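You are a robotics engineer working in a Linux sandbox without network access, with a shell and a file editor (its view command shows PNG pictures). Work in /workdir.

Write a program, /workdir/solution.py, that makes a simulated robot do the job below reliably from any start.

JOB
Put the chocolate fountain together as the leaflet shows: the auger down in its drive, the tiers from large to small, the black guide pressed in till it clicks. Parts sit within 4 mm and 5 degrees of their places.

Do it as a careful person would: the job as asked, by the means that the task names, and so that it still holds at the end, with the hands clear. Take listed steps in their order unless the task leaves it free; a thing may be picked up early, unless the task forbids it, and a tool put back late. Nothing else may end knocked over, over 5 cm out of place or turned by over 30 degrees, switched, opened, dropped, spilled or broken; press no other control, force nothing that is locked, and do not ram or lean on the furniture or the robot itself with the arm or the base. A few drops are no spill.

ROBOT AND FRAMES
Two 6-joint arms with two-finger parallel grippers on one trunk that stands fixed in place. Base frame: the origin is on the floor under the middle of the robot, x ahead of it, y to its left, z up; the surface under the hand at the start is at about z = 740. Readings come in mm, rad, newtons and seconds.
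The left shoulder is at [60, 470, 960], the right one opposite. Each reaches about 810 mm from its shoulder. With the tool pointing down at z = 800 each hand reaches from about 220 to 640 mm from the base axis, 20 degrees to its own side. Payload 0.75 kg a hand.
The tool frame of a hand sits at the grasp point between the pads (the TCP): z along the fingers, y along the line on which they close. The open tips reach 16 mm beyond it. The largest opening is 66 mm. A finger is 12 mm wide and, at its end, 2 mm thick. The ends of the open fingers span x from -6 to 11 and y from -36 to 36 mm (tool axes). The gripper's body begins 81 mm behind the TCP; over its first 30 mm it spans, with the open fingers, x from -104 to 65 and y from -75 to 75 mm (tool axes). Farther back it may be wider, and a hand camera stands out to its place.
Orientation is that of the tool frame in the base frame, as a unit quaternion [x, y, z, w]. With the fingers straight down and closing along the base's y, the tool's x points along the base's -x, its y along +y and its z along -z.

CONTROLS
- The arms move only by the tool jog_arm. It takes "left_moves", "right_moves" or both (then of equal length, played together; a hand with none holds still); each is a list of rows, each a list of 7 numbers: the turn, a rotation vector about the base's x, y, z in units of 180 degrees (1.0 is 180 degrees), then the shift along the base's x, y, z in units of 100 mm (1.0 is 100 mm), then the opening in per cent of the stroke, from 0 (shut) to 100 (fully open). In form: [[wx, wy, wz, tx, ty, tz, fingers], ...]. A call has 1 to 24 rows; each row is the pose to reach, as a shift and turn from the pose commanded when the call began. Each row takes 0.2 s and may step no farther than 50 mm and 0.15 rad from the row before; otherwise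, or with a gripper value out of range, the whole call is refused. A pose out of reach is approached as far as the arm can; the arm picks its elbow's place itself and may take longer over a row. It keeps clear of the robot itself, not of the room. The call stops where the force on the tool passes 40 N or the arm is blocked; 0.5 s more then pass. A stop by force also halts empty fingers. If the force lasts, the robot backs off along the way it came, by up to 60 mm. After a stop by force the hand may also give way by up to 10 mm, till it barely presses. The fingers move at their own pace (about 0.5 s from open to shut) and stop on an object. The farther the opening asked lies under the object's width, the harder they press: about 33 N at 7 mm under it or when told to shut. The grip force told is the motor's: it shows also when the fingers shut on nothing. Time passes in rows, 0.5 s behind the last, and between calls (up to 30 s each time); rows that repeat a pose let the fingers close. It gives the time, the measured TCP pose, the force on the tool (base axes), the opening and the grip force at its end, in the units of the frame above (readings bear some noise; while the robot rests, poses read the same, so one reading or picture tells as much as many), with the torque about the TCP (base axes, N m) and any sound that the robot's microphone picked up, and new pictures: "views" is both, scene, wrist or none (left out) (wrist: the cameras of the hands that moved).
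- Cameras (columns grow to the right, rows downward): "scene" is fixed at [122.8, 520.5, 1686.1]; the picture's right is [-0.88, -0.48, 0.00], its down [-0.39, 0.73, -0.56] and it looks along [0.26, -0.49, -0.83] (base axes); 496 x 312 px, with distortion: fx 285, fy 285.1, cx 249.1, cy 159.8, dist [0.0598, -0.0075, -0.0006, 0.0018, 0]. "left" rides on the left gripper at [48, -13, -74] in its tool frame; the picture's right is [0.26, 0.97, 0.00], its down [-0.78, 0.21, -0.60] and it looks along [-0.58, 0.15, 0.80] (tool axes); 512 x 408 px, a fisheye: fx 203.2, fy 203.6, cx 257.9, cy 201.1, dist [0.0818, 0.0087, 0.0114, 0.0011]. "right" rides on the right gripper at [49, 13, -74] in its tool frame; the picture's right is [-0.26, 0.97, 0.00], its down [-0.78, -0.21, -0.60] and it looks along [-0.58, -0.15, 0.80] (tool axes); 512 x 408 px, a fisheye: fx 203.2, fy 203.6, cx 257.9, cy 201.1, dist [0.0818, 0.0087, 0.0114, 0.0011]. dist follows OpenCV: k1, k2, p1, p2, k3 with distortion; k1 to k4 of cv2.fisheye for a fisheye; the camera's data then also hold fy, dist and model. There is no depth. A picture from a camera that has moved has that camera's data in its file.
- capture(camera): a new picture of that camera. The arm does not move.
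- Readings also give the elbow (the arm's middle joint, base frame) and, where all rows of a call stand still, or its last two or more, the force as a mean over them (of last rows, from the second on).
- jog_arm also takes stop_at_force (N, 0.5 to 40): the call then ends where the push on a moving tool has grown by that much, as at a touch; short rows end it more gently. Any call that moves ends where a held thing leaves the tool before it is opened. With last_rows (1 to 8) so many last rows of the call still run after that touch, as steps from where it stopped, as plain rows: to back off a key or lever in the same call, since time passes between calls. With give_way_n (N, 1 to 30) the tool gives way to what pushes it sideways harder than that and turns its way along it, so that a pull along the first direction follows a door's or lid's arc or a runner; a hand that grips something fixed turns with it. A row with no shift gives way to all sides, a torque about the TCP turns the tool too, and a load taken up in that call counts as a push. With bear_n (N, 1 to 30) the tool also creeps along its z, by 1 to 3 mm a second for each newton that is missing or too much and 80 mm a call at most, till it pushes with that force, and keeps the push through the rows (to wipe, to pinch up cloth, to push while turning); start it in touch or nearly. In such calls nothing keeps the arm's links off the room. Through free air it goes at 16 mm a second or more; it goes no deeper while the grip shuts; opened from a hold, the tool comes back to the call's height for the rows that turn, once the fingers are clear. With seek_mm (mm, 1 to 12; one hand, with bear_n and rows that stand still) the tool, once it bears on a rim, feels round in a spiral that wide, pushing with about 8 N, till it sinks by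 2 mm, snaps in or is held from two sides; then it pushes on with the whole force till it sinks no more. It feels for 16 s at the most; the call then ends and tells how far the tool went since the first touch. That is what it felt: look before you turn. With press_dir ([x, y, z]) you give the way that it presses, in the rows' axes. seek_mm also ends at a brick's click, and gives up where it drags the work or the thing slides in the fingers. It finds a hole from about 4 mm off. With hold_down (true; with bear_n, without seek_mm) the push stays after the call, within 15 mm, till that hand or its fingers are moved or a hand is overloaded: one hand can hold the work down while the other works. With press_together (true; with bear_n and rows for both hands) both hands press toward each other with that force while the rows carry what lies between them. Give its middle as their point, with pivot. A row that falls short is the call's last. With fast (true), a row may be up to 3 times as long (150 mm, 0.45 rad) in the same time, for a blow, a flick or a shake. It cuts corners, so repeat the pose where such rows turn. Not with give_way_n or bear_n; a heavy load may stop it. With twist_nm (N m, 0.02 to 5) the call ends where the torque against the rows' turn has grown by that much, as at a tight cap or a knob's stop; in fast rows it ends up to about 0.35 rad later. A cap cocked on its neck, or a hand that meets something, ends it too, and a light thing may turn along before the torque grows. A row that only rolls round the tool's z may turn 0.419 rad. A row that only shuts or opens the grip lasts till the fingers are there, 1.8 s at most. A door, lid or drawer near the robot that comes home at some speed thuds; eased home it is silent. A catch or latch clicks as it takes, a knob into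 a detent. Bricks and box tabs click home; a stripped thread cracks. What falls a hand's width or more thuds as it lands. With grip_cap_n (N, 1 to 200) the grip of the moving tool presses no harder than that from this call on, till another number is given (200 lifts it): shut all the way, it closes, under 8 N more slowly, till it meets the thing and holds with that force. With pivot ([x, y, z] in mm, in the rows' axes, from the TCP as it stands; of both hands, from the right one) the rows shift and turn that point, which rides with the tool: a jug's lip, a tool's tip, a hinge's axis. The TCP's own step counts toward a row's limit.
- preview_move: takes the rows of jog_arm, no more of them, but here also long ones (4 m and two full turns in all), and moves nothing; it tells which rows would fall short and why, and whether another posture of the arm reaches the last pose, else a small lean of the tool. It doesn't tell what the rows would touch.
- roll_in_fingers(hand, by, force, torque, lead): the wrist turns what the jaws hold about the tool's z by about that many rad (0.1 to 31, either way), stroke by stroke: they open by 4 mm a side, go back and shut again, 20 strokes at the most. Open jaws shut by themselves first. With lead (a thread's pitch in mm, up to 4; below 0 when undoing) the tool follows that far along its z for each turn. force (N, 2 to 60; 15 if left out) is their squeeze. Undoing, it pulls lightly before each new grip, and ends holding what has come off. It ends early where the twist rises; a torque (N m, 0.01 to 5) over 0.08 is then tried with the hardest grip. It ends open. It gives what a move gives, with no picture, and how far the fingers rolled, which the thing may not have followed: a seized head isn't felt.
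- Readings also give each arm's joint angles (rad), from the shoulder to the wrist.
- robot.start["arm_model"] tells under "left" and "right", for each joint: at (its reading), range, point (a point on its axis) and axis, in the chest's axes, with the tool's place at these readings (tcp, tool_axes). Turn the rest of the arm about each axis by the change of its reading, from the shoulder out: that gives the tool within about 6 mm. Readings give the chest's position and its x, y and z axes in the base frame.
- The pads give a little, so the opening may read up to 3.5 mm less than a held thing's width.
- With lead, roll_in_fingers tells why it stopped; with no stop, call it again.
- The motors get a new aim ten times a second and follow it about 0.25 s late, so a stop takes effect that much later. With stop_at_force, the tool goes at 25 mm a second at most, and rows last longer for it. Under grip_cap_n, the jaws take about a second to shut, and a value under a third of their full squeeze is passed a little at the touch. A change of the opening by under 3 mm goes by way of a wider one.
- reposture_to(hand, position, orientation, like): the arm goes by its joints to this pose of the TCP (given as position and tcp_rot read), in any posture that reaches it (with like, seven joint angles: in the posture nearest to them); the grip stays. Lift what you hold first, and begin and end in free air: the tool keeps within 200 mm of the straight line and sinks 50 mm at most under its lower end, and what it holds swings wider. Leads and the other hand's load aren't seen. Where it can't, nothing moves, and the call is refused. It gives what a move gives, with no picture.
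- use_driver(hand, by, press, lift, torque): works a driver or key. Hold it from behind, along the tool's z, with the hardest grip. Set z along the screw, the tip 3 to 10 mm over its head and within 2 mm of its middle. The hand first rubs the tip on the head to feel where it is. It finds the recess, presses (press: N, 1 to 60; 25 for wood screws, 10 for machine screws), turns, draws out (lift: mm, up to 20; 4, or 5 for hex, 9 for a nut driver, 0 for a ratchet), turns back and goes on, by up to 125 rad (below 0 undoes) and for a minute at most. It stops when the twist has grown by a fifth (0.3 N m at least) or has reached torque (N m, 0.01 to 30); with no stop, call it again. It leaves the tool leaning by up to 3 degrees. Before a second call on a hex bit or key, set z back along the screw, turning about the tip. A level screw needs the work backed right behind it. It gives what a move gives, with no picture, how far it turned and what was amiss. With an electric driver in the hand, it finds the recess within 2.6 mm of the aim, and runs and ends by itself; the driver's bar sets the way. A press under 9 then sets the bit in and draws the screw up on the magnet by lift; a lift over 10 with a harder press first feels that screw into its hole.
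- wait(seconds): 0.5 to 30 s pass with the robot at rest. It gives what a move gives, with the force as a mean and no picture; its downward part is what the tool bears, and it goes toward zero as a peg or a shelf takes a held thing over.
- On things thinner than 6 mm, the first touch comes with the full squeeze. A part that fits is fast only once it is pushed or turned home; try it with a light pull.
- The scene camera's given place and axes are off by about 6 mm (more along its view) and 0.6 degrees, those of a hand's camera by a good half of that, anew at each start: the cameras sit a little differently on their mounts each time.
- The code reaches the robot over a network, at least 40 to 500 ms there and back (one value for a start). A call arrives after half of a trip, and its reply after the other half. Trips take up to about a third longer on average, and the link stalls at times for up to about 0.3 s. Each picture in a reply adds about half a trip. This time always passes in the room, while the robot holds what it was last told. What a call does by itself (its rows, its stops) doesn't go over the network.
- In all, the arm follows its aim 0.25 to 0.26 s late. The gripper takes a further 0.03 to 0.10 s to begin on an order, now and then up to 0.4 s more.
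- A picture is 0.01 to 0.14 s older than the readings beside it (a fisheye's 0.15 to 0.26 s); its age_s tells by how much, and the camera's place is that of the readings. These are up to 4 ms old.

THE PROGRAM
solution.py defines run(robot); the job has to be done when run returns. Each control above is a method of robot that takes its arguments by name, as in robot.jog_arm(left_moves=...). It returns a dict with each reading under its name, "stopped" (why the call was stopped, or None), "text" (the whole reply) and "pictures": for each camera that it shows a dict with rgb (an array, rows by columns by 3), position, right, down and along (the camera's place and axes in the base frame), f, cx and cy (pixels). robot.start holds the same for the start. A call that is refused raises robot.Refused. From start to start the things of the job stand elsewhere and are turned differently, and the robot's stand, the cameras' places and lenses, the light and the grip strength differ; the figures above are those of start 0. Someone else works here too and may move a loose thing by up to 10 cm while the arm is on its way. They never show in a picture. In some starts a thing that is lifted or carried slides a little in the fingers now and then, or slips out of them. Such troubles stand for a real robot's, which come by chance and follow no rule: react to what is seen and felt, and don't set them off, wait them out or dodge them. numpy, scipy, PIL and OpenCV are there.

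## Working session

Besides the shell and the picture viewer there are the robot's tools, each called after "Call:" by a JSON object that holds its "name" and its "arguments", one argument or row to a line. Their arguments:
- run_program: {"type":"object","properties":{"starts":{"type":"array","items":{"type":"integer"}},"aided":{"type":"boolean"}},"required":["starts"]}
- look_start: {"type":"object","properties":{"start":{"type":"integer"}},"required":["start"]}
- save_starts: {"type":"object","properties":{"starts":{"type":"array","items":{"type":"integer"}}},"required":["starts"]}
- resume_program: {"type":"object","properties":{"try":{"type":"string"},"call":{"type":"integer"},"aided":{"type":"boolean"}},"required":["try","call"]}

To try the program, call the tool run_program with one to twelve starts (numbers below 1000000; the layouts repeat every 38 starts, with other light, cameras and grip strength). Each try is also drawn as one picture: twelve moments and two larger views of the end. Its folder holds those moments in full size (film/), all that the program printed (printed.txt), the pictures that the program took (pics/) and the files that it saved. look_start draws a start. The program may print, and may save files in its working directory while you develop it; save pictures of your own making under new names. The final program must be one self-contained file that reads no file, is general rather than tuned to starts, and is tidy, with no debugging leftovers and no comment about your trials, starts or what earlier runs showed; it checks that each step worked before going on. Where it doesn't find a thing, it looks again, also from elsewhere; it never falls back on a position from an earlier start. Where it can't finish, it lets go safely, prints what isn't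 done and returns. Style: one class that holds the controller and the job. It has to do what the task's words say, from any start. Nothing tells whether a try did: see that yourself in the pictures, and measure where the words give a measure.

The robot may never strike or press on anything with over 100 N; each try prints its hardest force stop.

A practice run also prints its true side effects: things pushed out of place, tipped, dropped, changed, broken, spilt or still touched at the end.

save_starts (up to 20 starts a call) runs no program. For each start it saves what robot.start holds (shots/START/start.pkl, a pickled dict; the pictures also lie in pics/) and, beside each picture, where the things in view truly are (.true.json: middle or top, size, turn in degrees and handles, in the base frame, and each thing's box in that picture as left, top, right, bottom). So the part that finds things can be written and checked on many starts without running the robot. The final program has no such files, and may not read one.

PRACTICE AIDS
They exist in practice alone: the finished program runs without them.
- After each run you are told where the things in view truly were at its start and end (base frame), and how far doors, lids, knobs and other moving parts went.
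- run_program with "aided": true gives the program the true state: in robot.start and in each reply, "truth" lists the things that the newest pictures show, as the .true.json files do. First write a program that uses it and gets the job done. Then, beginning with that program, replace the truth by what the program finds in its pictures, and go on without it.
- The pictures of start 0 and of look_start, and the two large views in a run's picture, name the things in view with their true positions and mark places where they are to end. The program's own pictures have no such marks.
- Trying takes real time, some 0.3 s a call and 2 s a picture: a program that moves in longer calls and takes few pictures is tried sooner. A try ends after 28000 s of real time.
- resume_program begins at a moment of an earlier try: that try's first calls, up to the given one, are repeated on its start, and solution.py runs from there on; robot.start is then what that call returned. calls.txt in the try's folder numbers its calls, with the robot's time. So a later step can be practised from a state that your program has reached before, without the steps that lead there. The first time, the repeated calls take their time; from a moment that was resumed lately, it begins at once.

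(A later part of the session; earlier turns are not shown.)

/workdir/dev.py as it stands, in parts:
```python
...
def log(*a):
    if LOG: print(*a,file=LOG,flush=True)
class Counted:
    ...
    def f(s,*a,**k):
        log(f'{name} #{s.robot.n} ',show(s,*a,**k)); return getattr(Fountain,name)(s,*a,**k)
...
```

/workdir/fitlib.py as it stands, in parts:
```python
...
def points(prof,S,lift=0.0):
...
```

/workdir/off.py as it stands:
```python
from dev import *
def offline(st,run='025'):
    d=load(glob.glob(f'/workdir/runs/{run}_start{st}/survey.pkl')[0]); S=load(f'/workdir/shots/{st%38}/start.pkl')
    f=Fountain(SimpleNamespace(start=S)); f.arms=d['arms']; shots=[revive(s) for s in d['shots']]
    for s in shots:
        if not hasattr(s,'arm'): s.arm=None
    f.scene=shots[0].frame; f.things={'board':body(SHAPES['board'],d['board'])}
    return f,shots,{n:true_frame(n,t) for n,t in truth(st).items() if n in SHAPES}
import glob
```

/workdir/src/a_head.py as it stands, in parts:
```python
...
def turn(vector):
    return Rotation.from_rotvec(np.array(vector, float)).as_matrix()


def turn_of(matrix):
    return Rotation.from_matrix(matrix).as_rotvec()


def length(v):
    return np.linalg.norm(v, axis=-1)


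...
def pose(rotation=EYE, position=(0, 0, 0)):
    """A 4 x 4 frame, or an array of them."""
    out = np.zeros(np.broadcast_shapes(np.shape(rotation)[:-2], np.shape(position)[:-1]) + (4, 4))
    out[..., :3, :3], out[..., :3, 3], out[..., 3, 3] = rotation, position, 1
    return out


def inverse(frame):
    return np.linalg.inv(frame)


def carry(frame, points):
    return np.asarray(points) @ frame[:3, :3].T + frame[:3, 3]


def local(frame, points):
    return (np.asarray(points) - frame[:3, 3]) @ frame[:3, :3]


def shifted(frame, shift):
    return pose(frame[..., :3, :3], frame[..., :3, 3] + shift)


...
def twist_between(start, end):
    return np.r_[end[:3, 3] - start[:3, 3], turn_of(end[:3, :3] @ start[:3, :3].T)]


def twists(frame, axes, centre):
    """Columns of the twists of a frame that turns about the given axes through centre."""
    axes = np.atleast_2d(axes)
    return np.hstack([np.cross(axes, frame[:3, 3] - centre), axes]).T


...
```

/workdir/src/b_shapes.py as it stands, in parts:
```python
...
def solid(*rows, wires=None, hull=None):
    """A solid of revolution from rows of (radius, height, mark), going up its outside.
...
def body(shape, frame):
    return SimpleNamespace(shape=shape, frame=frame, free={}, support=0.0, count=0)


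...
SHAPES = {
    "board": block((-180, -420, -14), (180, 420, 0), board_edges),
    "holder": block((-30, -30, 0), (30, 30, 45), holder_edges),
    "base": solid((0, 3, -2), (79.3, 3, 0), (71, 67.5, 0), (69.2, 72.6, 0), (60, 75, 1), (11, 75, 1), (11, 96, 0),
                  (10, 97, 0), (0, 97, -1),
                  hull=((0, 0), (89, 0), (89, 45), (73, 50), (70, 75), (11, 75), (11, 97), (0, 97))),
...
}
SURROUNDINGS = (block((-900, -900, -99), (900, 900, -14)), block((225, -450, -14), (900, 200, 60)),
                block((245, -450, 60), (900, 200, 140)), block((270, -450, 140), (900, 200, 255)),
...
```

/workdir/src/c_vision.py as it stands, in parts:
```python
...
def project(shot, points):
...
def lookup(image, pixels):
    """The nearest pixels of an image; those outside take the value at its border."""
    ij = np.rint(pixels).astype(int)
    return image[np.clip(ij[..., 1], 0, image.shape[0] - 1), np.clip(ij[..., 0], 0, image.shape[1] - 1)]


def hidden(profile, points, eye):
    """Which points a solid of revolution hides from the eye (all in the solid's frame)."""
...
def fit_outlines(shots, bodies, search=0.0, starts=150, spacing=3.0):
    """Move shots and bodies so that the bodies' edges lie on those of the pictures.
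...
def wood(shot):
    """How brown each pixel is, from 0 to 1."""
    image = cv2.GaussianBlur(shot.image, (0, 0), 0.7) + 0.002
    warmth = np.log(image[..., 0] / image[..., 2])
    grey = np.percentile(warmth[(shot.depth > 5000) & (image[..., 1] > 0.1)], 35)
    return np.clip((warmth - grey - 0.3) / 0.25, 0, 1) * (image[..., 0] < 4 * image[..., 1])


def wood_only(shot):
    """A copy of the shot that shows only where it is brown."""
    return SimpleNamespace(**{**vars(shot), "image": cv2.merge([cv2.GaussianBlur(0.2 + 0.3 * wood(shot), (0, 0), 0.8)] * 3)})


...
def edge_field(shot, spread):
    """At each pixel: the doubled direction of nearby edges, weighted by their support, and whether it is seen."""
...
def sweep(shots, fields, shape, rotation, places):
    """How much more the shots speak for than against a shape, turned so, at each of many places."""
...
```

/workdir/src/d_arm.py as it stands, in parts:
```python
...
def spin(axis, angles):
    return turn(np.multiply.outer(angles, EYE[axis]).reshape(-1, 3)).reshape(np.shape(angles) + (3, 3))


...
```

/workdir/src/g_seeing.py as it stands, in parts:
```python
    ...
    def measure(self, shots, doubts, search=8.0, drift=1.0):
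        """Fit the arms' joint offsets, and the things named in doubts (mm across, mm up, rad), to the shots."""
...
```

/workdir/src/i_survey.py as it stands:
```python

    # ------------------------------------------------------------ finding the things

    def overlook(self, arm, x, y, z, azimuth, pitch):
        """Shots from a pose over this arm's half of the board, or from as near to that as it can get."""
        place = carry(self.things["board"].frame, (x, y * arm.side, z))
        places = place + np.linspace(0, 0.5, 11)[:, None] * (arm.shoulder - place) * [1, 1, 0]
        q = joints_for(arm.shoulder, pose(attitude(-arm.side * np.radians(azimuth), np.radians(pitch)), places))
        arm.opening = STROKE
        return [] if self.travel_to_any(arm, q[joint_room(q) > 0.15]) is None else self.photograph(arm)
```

View /workdir/v/a.png

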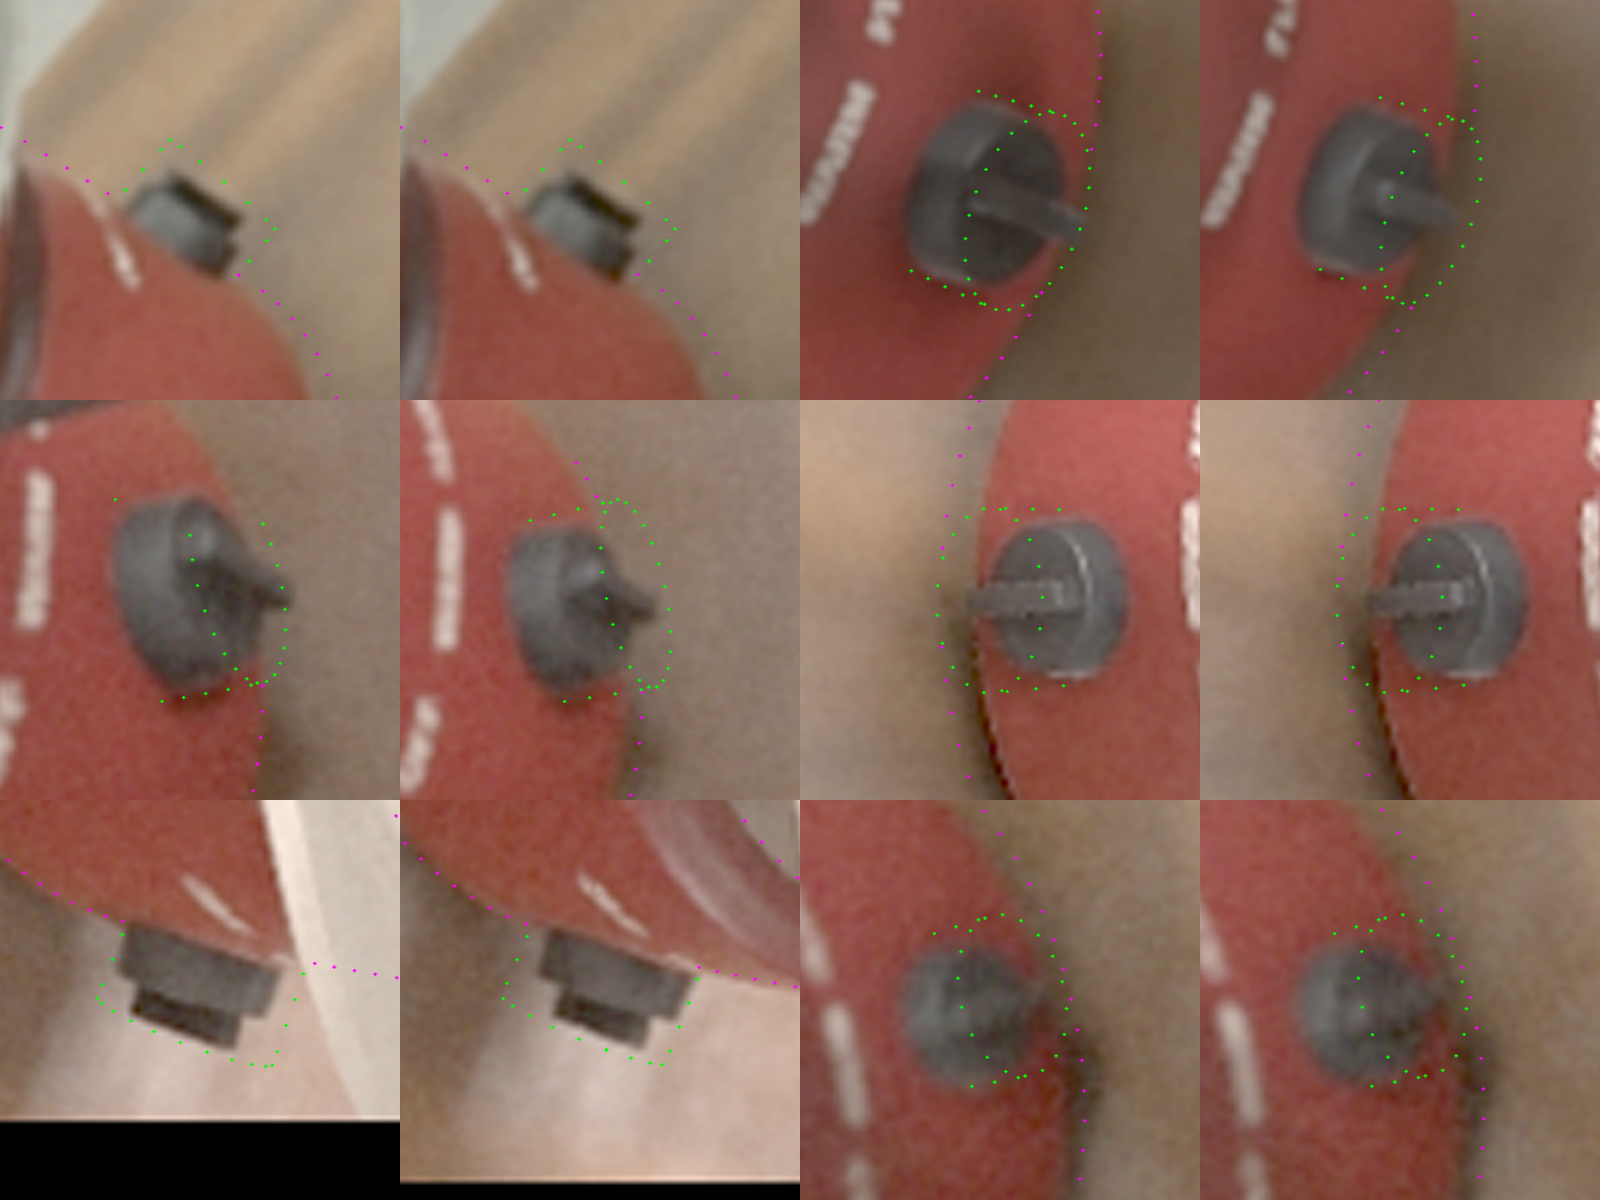

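```bash
cd /workdir && cat >> src/c_vision.py <<'E'


def darkness(shots, points, bodies):
    """How much the shots speak for a small black thing at each of these points."""
    total = 0
    for shot in shots:
        light, eye = np.log(shot.image[..., 0] + 0.005), shot.frame[:3, 3]
        seen = (shot.depth > 5000).astype(np.float32)
        around = cv2.GaussianBlur(light * seen, (0, 0), 9) / (cv2.GaussianBlur(seen, (0, 0), 9) + 1e-6)
        spots = (np.clip(around - cv2.GaussianBlur(light, (0, 0), 2), 0, 1.5) - 0.3) * seen
        free = [~hidden(b.shape.profile, local(b.frame, points), local(b.frame, eye))
                for b in bodies if b.shape.profile is not None]
        total = total + lookup(spots, project(shot, points)) * np.all(free, 0)
    return total


def without(shot, field, bodies):
    """The edge field of a shot, blanked where these bodies are."""
    field = field.copy()
    for thing in bodies:
        if thing.shape.profile is not None:
            hull = cv2.convexHull(np.rint(project(shot, carry(thing.frame, thing.shape.balls[:, :3]))).astype(np.int32))
            cv2.fillConvexPoly(field, hull, (0, 0, 0.3))
    return field
E
python - <<'E'
s=open('/workdir/src/b_shapes.py').read()
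s=s.replace('''SURROUNDINGS =''','''KNOB = solid((0, 0, -2), (11.7, 0, 0), (11.5, 8.5, 1), (0, 8.5, -1))
KNOB_PLACE = pose(turn([np.pi / 2, 0, 0]), (0, -75.5, 30))
SURROUNDINGS =''')
open('/workdir/src/b_shapes.py','w').write(s)
E
cat >> src/i_survey.py <<'E'

    def settle_board(self, shots):
        """Fit the board and the arms' joint offsets to the outline of the wood."""
        woods = [wood_only(shot) for shot in shots]
        self.measure([shot for shot in woods if shot.arm is None], {"board": (20, 0, 0.03)}, 20, 0.5)
        for arm in self.arms:
            self.measure([shot for shot in woods if shot.arm is arm], {"board": (0.1, 0, 0)}, 45, 5)
        self.measure(woods, {"board": (8, 0, 0.01)}, 12, 4)
        self.measure(shots, {"board": (3, 0, 0.005)}, 0, 2)

    def find(self, name, shots):
        """Look for a thing that stands upright anywhere on the board; tell whether it was found."""
        self.things.pop(name, None)
        board, shape = self.things["board"].frame, SHAPES[name]
        others = [thing for other, thing in self.things.items() if other != "board"]
        x, y = np.mgrid[-190:191:5, -430:431:5].reshape(2, -1)
        places = carry(board, np.c_[x, y, 0 * x])
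        for thing in others:
            places = places[thing.shape.gap(local(thing.frame, places + 15 * UP)) > 12]
        fields = [without(shot, edge_field(shot, 1.5), others) for shot in shots]
        scores = sweep(shots, fields, shape, board[:3, :3], places)
        if name == "holder":
            scores += sweep(shots, fields, SHAPES["auger"], board[:3, :3], places + 4 * UP)
        if name == "guide":
            scores += 15 * darkness(shots, places + 14 * UP, others)
        self.debug = scores, places
        self.things[name] = body(shape, pose(board[:3, :3], places[scores.argmax()]))
        return scores.max()

    def find_knob(self, shots):
        """Turn the base so that its knob lies where the shots show it, which tells how its drive is turned."""
        base = self.things["base"]
        frames = base.frame @ pose(spin(2, np.radians(np.arange(0, 360, 2)))) @ KNOB_PLACE
        scores = darkness(shots, frames[:, :3, 3] + 6 * frames[:, :3, 2], self.things.values())
        knob = body(KNOB, frames[np.convolve(np.r_[scores[-2:], scores, scores[:2]], np.ones(5), "valid").argmax()])
        coarse = knob.frame
        knob.free = {"turn": 0.06 * twists(knob.frame, UP, base.frame[:3, 3])}
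        for thing in shots + list(self.things.values()):
            thing.free = {}
        fit_outlines(shots, [knob, base], 3)
        base.frame = pose((knob.frame @ inverse(KNOB_PLACE))[:3, :3], base.frame[:3, 3])
        return scores.max(), knob.support, knob.count, turn_of(knob.frame[:3, :3] @ coarse[:3, :3].T)[2] * 57
E
cat > t1.py <<'E'
from off import *
import sys
for st in eval(sys.argv[1]):
    t0=time.time(); f,shots,T=offline(st,sys.argv[2] if len(sys.argv)>2 else '025'); shots=shots[:1]+shots[3:]
    f.settle_board(shots); hand=[s for s in shots if s.arm]; out=[]
    for n in ['base','basin','large','holder','column','middle','small','crown','guide']:
        sc=f.find(n,hand); S,P=f.debug; far=length(P-P[S.argmax()])>25
        if n=='holder': f.things['auger']=body(SHAPES['auger'],shifted(f.things[n].frame,4*UP))
        out.append(f"{n[:3]} {sc:.0f}/{S[far].max():.0f}")
        if n in('large','guide'): f.measure(shots,{m:(3,0,0.01*(m in('board','holder'))) for m in f.things},4,3)
    f.measure(shots,{m:(1.5,0,0.005*(m in('board','holder'))) for m in f.things},0,2)
    k=f.find_knob(hand)
    E={n:twist_between(T[n],t.frame) for n,t in f.things.items()}; m=np.median([e[:2] for e in E.values()],0)
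    print(st,*out,'knob',np.array(k),'yaw %.1f'%(E['base'][5]*57),round(time.time()-t0,1))
    print('    ',m,*[f"{n[:3]} {length(e[:2]-m):.1f}:{f.things[n].support:.2f}" for n,e in E.items()])
E
python t1.py "range(12)"
```

```text
0 bas 98/-19 bas 222/-46 lar 73/15 hol -26/-51 col 41/-18 mid 84/19 sma 64/18 cro 96/-12 gui 79/37 knob [ 3.7  0.6 59.   0.1] yaw 0.3 11.5
     [-1.6 -3.3] boa 0.9:0.86 bas 0.6:0.69 bas 1.3:0.80 lar 0.6:0.66 hol 0.9:0.81 aug 1.1:0.62 col 0.7:0.67 mid 1.2:0.63 sma 0.9:0.65 cro 1.8:0.77 gui 4.7:0.74
1 bas 103/-19 bas 178/-46 lar 57/10 hol -16/-38 col 16/-14 mid 69/10 sma 80/19 cro 79/-12 gui 54/39 knob [ 1.1  0.7 20.   1.1] yaw 0.3 10.4
     [5.6 2.9] boa 0.2:0.83 bas 2.1:0.69 bas 4.6:0.78 lar 2.0:0.68 hol 2.4:0.78 aug 3.0:0.63 col 2.3:0.77 mid 1.2:0.68 sma 1.6:0.69 cro 3.0:0.75 gui 2.3:0.75
2 bas 127/-18 bas 173/-46 lar 59/14 hol -25/-40 col 49/-13 mid 81/15 sma 69/-16 cro -12/-14 gui 89/40 knob [ 2.1  0.6 33.   0.4] yaw -0.7 11.1
     [1.9 0.4] boa 0.8:0.85 bas 1.0:0.69 bas 1.0:0.73 lar 0.7:0.61 hol 666.4:0.45 aug 666.8:0.26 col 0.6:0.72 mid 0.5:0.60 sma 0.6:0.61 cro 188.2:0.49 gui 2.6:0.65
3 bas 111/-16 bas 219/-36 lar 61/13 hol -29/-31 col 77/-13 mid 82/12 sma 68/15 cro 70/-16 gui 40/38 knob [ 3.1  0.7 46.  -1. ] yaw 0.8 12.8
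     [-2.8  2.6] boa 2.5:0.88 bas 2.9:0.70 bas 3.2:0.79 lar 6.4:0.68 hol 253.3:0.34 aug 260.4:0.33 col 4.0:0.79 mid 3.5:0.66 sma 0.1:0.64 cro 0.4:0.81 gui 207.1:0.38
4 bas 95/-16 bas 230/-39 lar 67/-3 hol -27/-33 col 77/-17 mid 70/5 sma 48/-9 cro -12/-16 gui 66/42 knob [ 2.3  0.6 41.   0.2] yaw -0.5 12.8
     [-7.6 -0.5] boa 1.8:0.86 bas 2.7:0.67 bas 2.6:0.82 lar 0.5:0.67 hol 693.2:0.55 aug 693.9:0.33 col 2.5:0.76 mid 0.6:0.63 sma 1.6:0.60 cro 711.1:0.27 gui 2.0:0.78
5 bas 114/-25 bas 207/-37 lar 92/20 hol -32/-51 col 53/-3 mid 89/28 sma 89/30 cro 128/-10 gui 66/58 knob [ 3.4  0.6 38.  -1.4] yaw -0.0 13.7
     [-4.7  3.8] boa 1.9:0.88 bas 0.8:0.74 bas 3.7:0.81 lar 3.2:0.70 hol 2.8:0.74 aug 3.9:0.69 col 2.7:0.79 mid 1.7:0.74 sma 3.1:0.71 cro 2.1:0.79 gui 5.4:0.73
6 bas 81/-20 bas 237/-34 lar 49/-6 hol -36/-47 col 34/-15 mid 60/13 sma 63/20 cro 107/-13 gui 75/56 knob [ 2.9  0.5 48.   1.7] yaw -0.9 12.4
     [ 0.6 -7.6] boa 0.0:0.84 bas 0.9:0.65 bas 1.2:0.79 lar 2.1:0.66 hol 1.3:0.77 aug 0.6:0.60 col 0.8:0.79 mid 0.5:0.61 sma 1.2:0.61 cro 1.6:0.70 gui 3.1:0.77
7 bas 107/-19 bas 220/-52 lar 50/12 hol -45/-46 col -17/-18 mid 78/17 sma 80/22 cro 99/-13 gui 73/42 knob [ 3.2  0.7 55.   0.3] yaw 0.9 11.8
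     [-0.6  0.8] boa 0.8:0.80 bas 1.6:0.72 bas 2.7:0.83 lar 1.6:0.65 hol 2.3:0.75 aug 3.6:0.60 col 455.9:0.17 mid 0.0:0.62 sma 1.1:0.65 cro 0.6:0.78 gui 4.4:0.70
8 bas 110/-15 bas 262/-42 lar 72/6 hol -12/-31 col 118/15 mid 88/8 sma 73/16 cro 66/-12 gui 75/39 knob [ 2.1  0.8 37.   0.5] yaw -0.1 10.9
     [-3.5  1.9] boa 0.7:0.91 bas 0.6:0.69 bas 1.4:0.82 lar 1.4:0.71 hol 2.2:0.80 aug 2.5:0.59 col 0.2:0.84 mid 0.3:0.70 sma 0.8:0.74 cro 2.2:0.78 gui 2.3:0.73
9 bas 115/-21 bas 215/-40 lar 70/23 hol -35/-40 col 50/-7 mid 77/30 sma 82/27 cro 100/-11 gui 47/40 knob [ 3.6  0.7 53.   0.2] yaw 0.6 10.5
     [-6.6  0.2] boa 0.7:0.88 bas 1.1:0.70 bas 1.4:0.77 lar 0.3:0.68 hol 0.7:0.67 aug 1.5:0.58 col 0.9:0.74 mid 0.9:0.66 sma 0.9:0.66 cro 1.0:0.78 gui 2.7:0.75
10 bas 129/-13 bas 201/-40 lar 80/22 hol -31/-33 col 52/-19 mid 91/22 sma 71/25 cro 83/-14 gui 88/44 knob [ 3.7  0.7 56.   0.8] yaw 0.6 11.5
     [ 3.4 -1. ] boa 1.0:0.88 bas 0.3:0.74 bas 1.3:0.80 lar 0.8:0.66 hol 261.4:0.23 aug 265.7:0.42 col 0.5:0.79 mid 0.2:0.67 sma 0.5:0.72 cro 0.4:0.75 gui 3.8:0.77
11 bas 97/-17 bas 232/-47 lar 35/-4 hol -37/-42 col 84/-20 mid 72/9 sma 78/8 cro 62/-11 gui 98/37 knob [ 1.1  0.6 22.   3.1] yaw 0.7 11.2
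     [ 0.4 -0.3] boa 1.3:0.80 bas 3.5:0.68 bas 2.9:0.78 lar 4.9:0.67 hol 268.3:0.21 aug 265.3:0.25 col 4.4:0.82 mid 1.7:0.61 sma 0.7:0.59 cro 1.8:0.72 gui 1.7:0.74
```

```bash
cd /workdir && python - <<'E'
s=open('src/i_survey.py').read()
s=s.replace('''        if name == "holder":
            scores += sweep(shots, fields, SHAPES["auger"], board[:3, :3], places + 4 * UP)
''','')
open('src/i_survey.py','w').write(s)
s=open('t1.py').read()
s=s.replace('''{S[far].max():.0f}")''','''{S[far].max():.0f}"+(str(local(f.things['board'].frame,P[far][S[far].argmax()])[:2].round()) if n=='guide' else ''))''')
open('t1.py','w').write(s)
E
python t1.py "range(12)"
```

```text
0 bas 98/-19 bas 222/-46 lar 73/15 hol 35/5 col 41/-18 mid 84/19 sma 64/18 cro 96/-12 gui 79/37[-110.  305.] knob [ 3.7  0.6 59.   0.1] yaw 0.3 8.9
     [-1.6 -3.3] boa 0.9:0.86 bas 0.6:0.69 bas 1.3:0.80 lar 0.6:0.66 hol 0.9:0.81 aug 1.1:0.62 col 0.7:0.67 mid 1.2:0.63 sma 0.9:0.65 cro 1.8:0.77 gui 4.7:0.74
1 bas 103/-19 bas 178/-46 lar 57/10 hol 26/4 col 16/-14 mid 69/10 sma 80/19 cro 79/-12 gui 54/39[-165.  310.] knob [ 1.1  0.7 20.   1.1] yaw 0.3 8.6
     [5.6 2.9] boa 0.2:0.83 bas 2.1:0.69 bas 4.6:0.78 lar 2.0:0.68 hol 2.4:0.78 aug 3.0:0.63 col 2.3:0.77 mid 1.2:0.68 sma 1.6:0.69 cro 3.0:0.75 gui 2.3:0.75
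2 bas 127/-18 bas 173/-46 lar 59/14 hol 30/5 col 50/-8 mid 81/15 sma 69/11 cro 63/-12 gui 89/40[ -95. -315.] knob [ 2.1  0.7 33.   0.4] yaw -0.7 8.8
     [ 1.8 -0.1] boa 0.7:0.85 bas 1.1:0.68 bas 0.8:0.73 lar 0.7:0.61 hol 0.4:0.73 aug 1.3:0.59 col 0.2:0.72 mid 0.8:0.59 sma 0.6:0.62 cro 0.5:0.67 gui 2.8:0.65
3 bas 111/-16 bas 219/-36 lar 61/13 hol 25/4 col 77/-10 mid 82/12 sma 68/15 cro 70/-16 gui 40/38[-95. 200.] knob [ 3.1  0.7 46.  -0.9] yaw 0.8 9.1
     [-0.1  2.4] boa 0.5:0.87 bas 1.5:0.70 bas 4.6:0.79 lar 4.3:0.68 hol 3.3:0.77 aug 3.9:0.55 col 1.9:0.78 mid 1.3:0.66 sma 2.6:0.64 cro 3.1:0.81 gui 206.0:0.35
4 bas 95/-16 bas 230/-39 lar 67/-3 hol 38/-0 col 77/-8 mid 70/5 sma 48/6 cro 53/-12 gui 66/42[ -75. -165.] knob [ 2.3  0.6 41.   0.2] yaw -0.5 9.7
     [-6.6 -0.2] boa 1.1:0.86 bas 1.6:0.67 bas 1.6:0.82 lar 0.6:0.67 hol 0.4:0.77 aug 0.9:0.56 col 2.4:0.76 mid 1.7:0.63 sma 0.5:0.61 cro 1.7:0.71 gui 3.2:0.79
5 bas 114/-25 bas 207/-37 lar 92/20 hol 32/6 col 53/-3 mid 89/28 sma 89/30 cro 128/-10 gui 66/58[-105.   25.] knob [ 3.4  0.6 38.  -1.4] yaw -0.0 9.1
     [-4.7  3.8] boa 1.9:0.88 bas 0.8:0.74 bas 3.7:0.81 lar 3.2:0.70 hol 2.8:0.74 aug 3.9:0.69 col 2.7:0.79 mid 1.7:0.74 sma 3.1:0.71 cro 2.1:0.79 gui 5.4:0.73
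6 bas 81/-20 bas 237/-34 lar 49/-6 hol 27/1 col 34/-15 mid 60/13 sma 63/20 cro 107/-13 gui 75/56[-150.  195.] knob [ 2.9  0.5 48.   1.7] yaw -0.9 9.2
     [ 0.6 -7.6] boa 0.0:0.84 bas 0.9:0.65 bas 1.2:0.79 lar 2.1:0.66 hol 1.3:0.77 aug 0.6:0.60 col 0.8:0.79 mid 0.5:0.61 sma 1.2:0.61 cro 1.6:0.70 gui 3.1:0.77
7 bas 107/-19 bas 220/-52 lar 50/12 hol 33/1 col -17/-18 mid 78/17 sma 80/22 cro 99/-13 gui 73/42[-110. -120.] knob [ 3.2  0.7 55.   0.3] yaw 0.9 9.1
     [-0.6  0.8] boa 0.8:0.80 bas 1.6:0.72 bas 2.7:0.83 lar 1.6:0.65 hol 2.3:0.75 aug 3.6:0.60 col 455.9:0.17 mid 0.0:0.62 sma 1.1:0.65 cro 0.6:0.78 gui 4.4:0.70
8 bas 110/-15 bas 262/-42 lar 72/6 hol 39/2 col 118/15 mid 88/8 sma 73/16 cro 66/-12 gui 75/39[-120. -150.] knob [ 2.1  0.8 37.   0.5] yaw -0.1 9.9
     [-3.5  1.9] boa 0.7:0.91 bas 0.6:0.69 bas 1.4:0.82 lar 1.4:0.71 hol 2.2:0.80 aug 2.5:0.59 col 0.2:0.84 mid 0.3:0.70 sma 0.8:0.74 cro 2.2:0.78 gui 2.3:0.73
9 bas 115/-21 bas 215/-40 lar 70/23 hol 20/5 col 50/-7 mid 77/30 sma 82/27 cro 100/-11 gui 47/40[-135.  305.] knob [ 3.6  0.7 53.   0.2] yaw 0.6 9.3
     [-6.6  0.2] boa 0.7:0.88 bas 1.1:0.70 bas 1.4:0.77 lar 0.3:0.68 hol 0.7:0.67 aug 1.5:0.58 col 0.9:0.74 mid 0.9:0.66 sma 0.9:0.66 cro 1.0:0.78 gui 2.7:0.75
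10 bas 129/-13 bas 201/-40 lar 80/22 hol 32/2 col 55/-9 mid 91/22 sma 71/25 cro 83/-6 gui 88/44[ -70. -150.] knob [ 3.7  0.7 56.   0.9] yaw 0.7 9.7
     [ 3.7 -1.2] boa 1.1:0.88 bas 0.4:0.74 bas 1.8:0.80 lar 0.8:0.66 hol 0.5:0.76 aug 1.0:0.63 col 0.6:0.79 mid 0.1:0.68 sma 0.9:0.72 cro 0.8:0.75 gui 3.4:0.77
11 bas 97/-17 bas 232/-47 lar 35/-4 hol 19/6 col 84/-17 mid 72/9 sma 78/8 cro 62/-10 gui 98/37[-100.  -55.] knob [ 1.1  0.6 22.   2.9] yaw 0.5 9.7
     [1.8 0.5] boa 0.6:0.80 bas 2.4:0.69 bas 3.7:0.78 lar 3.5:0.67 hol 3.6:0.76 aug 4.2:0.47 col 2.9:0.81 mid 0.0:0.61 sma 1.5:0.60 cro 3.3:0.72 gui 3.3:0.74
```

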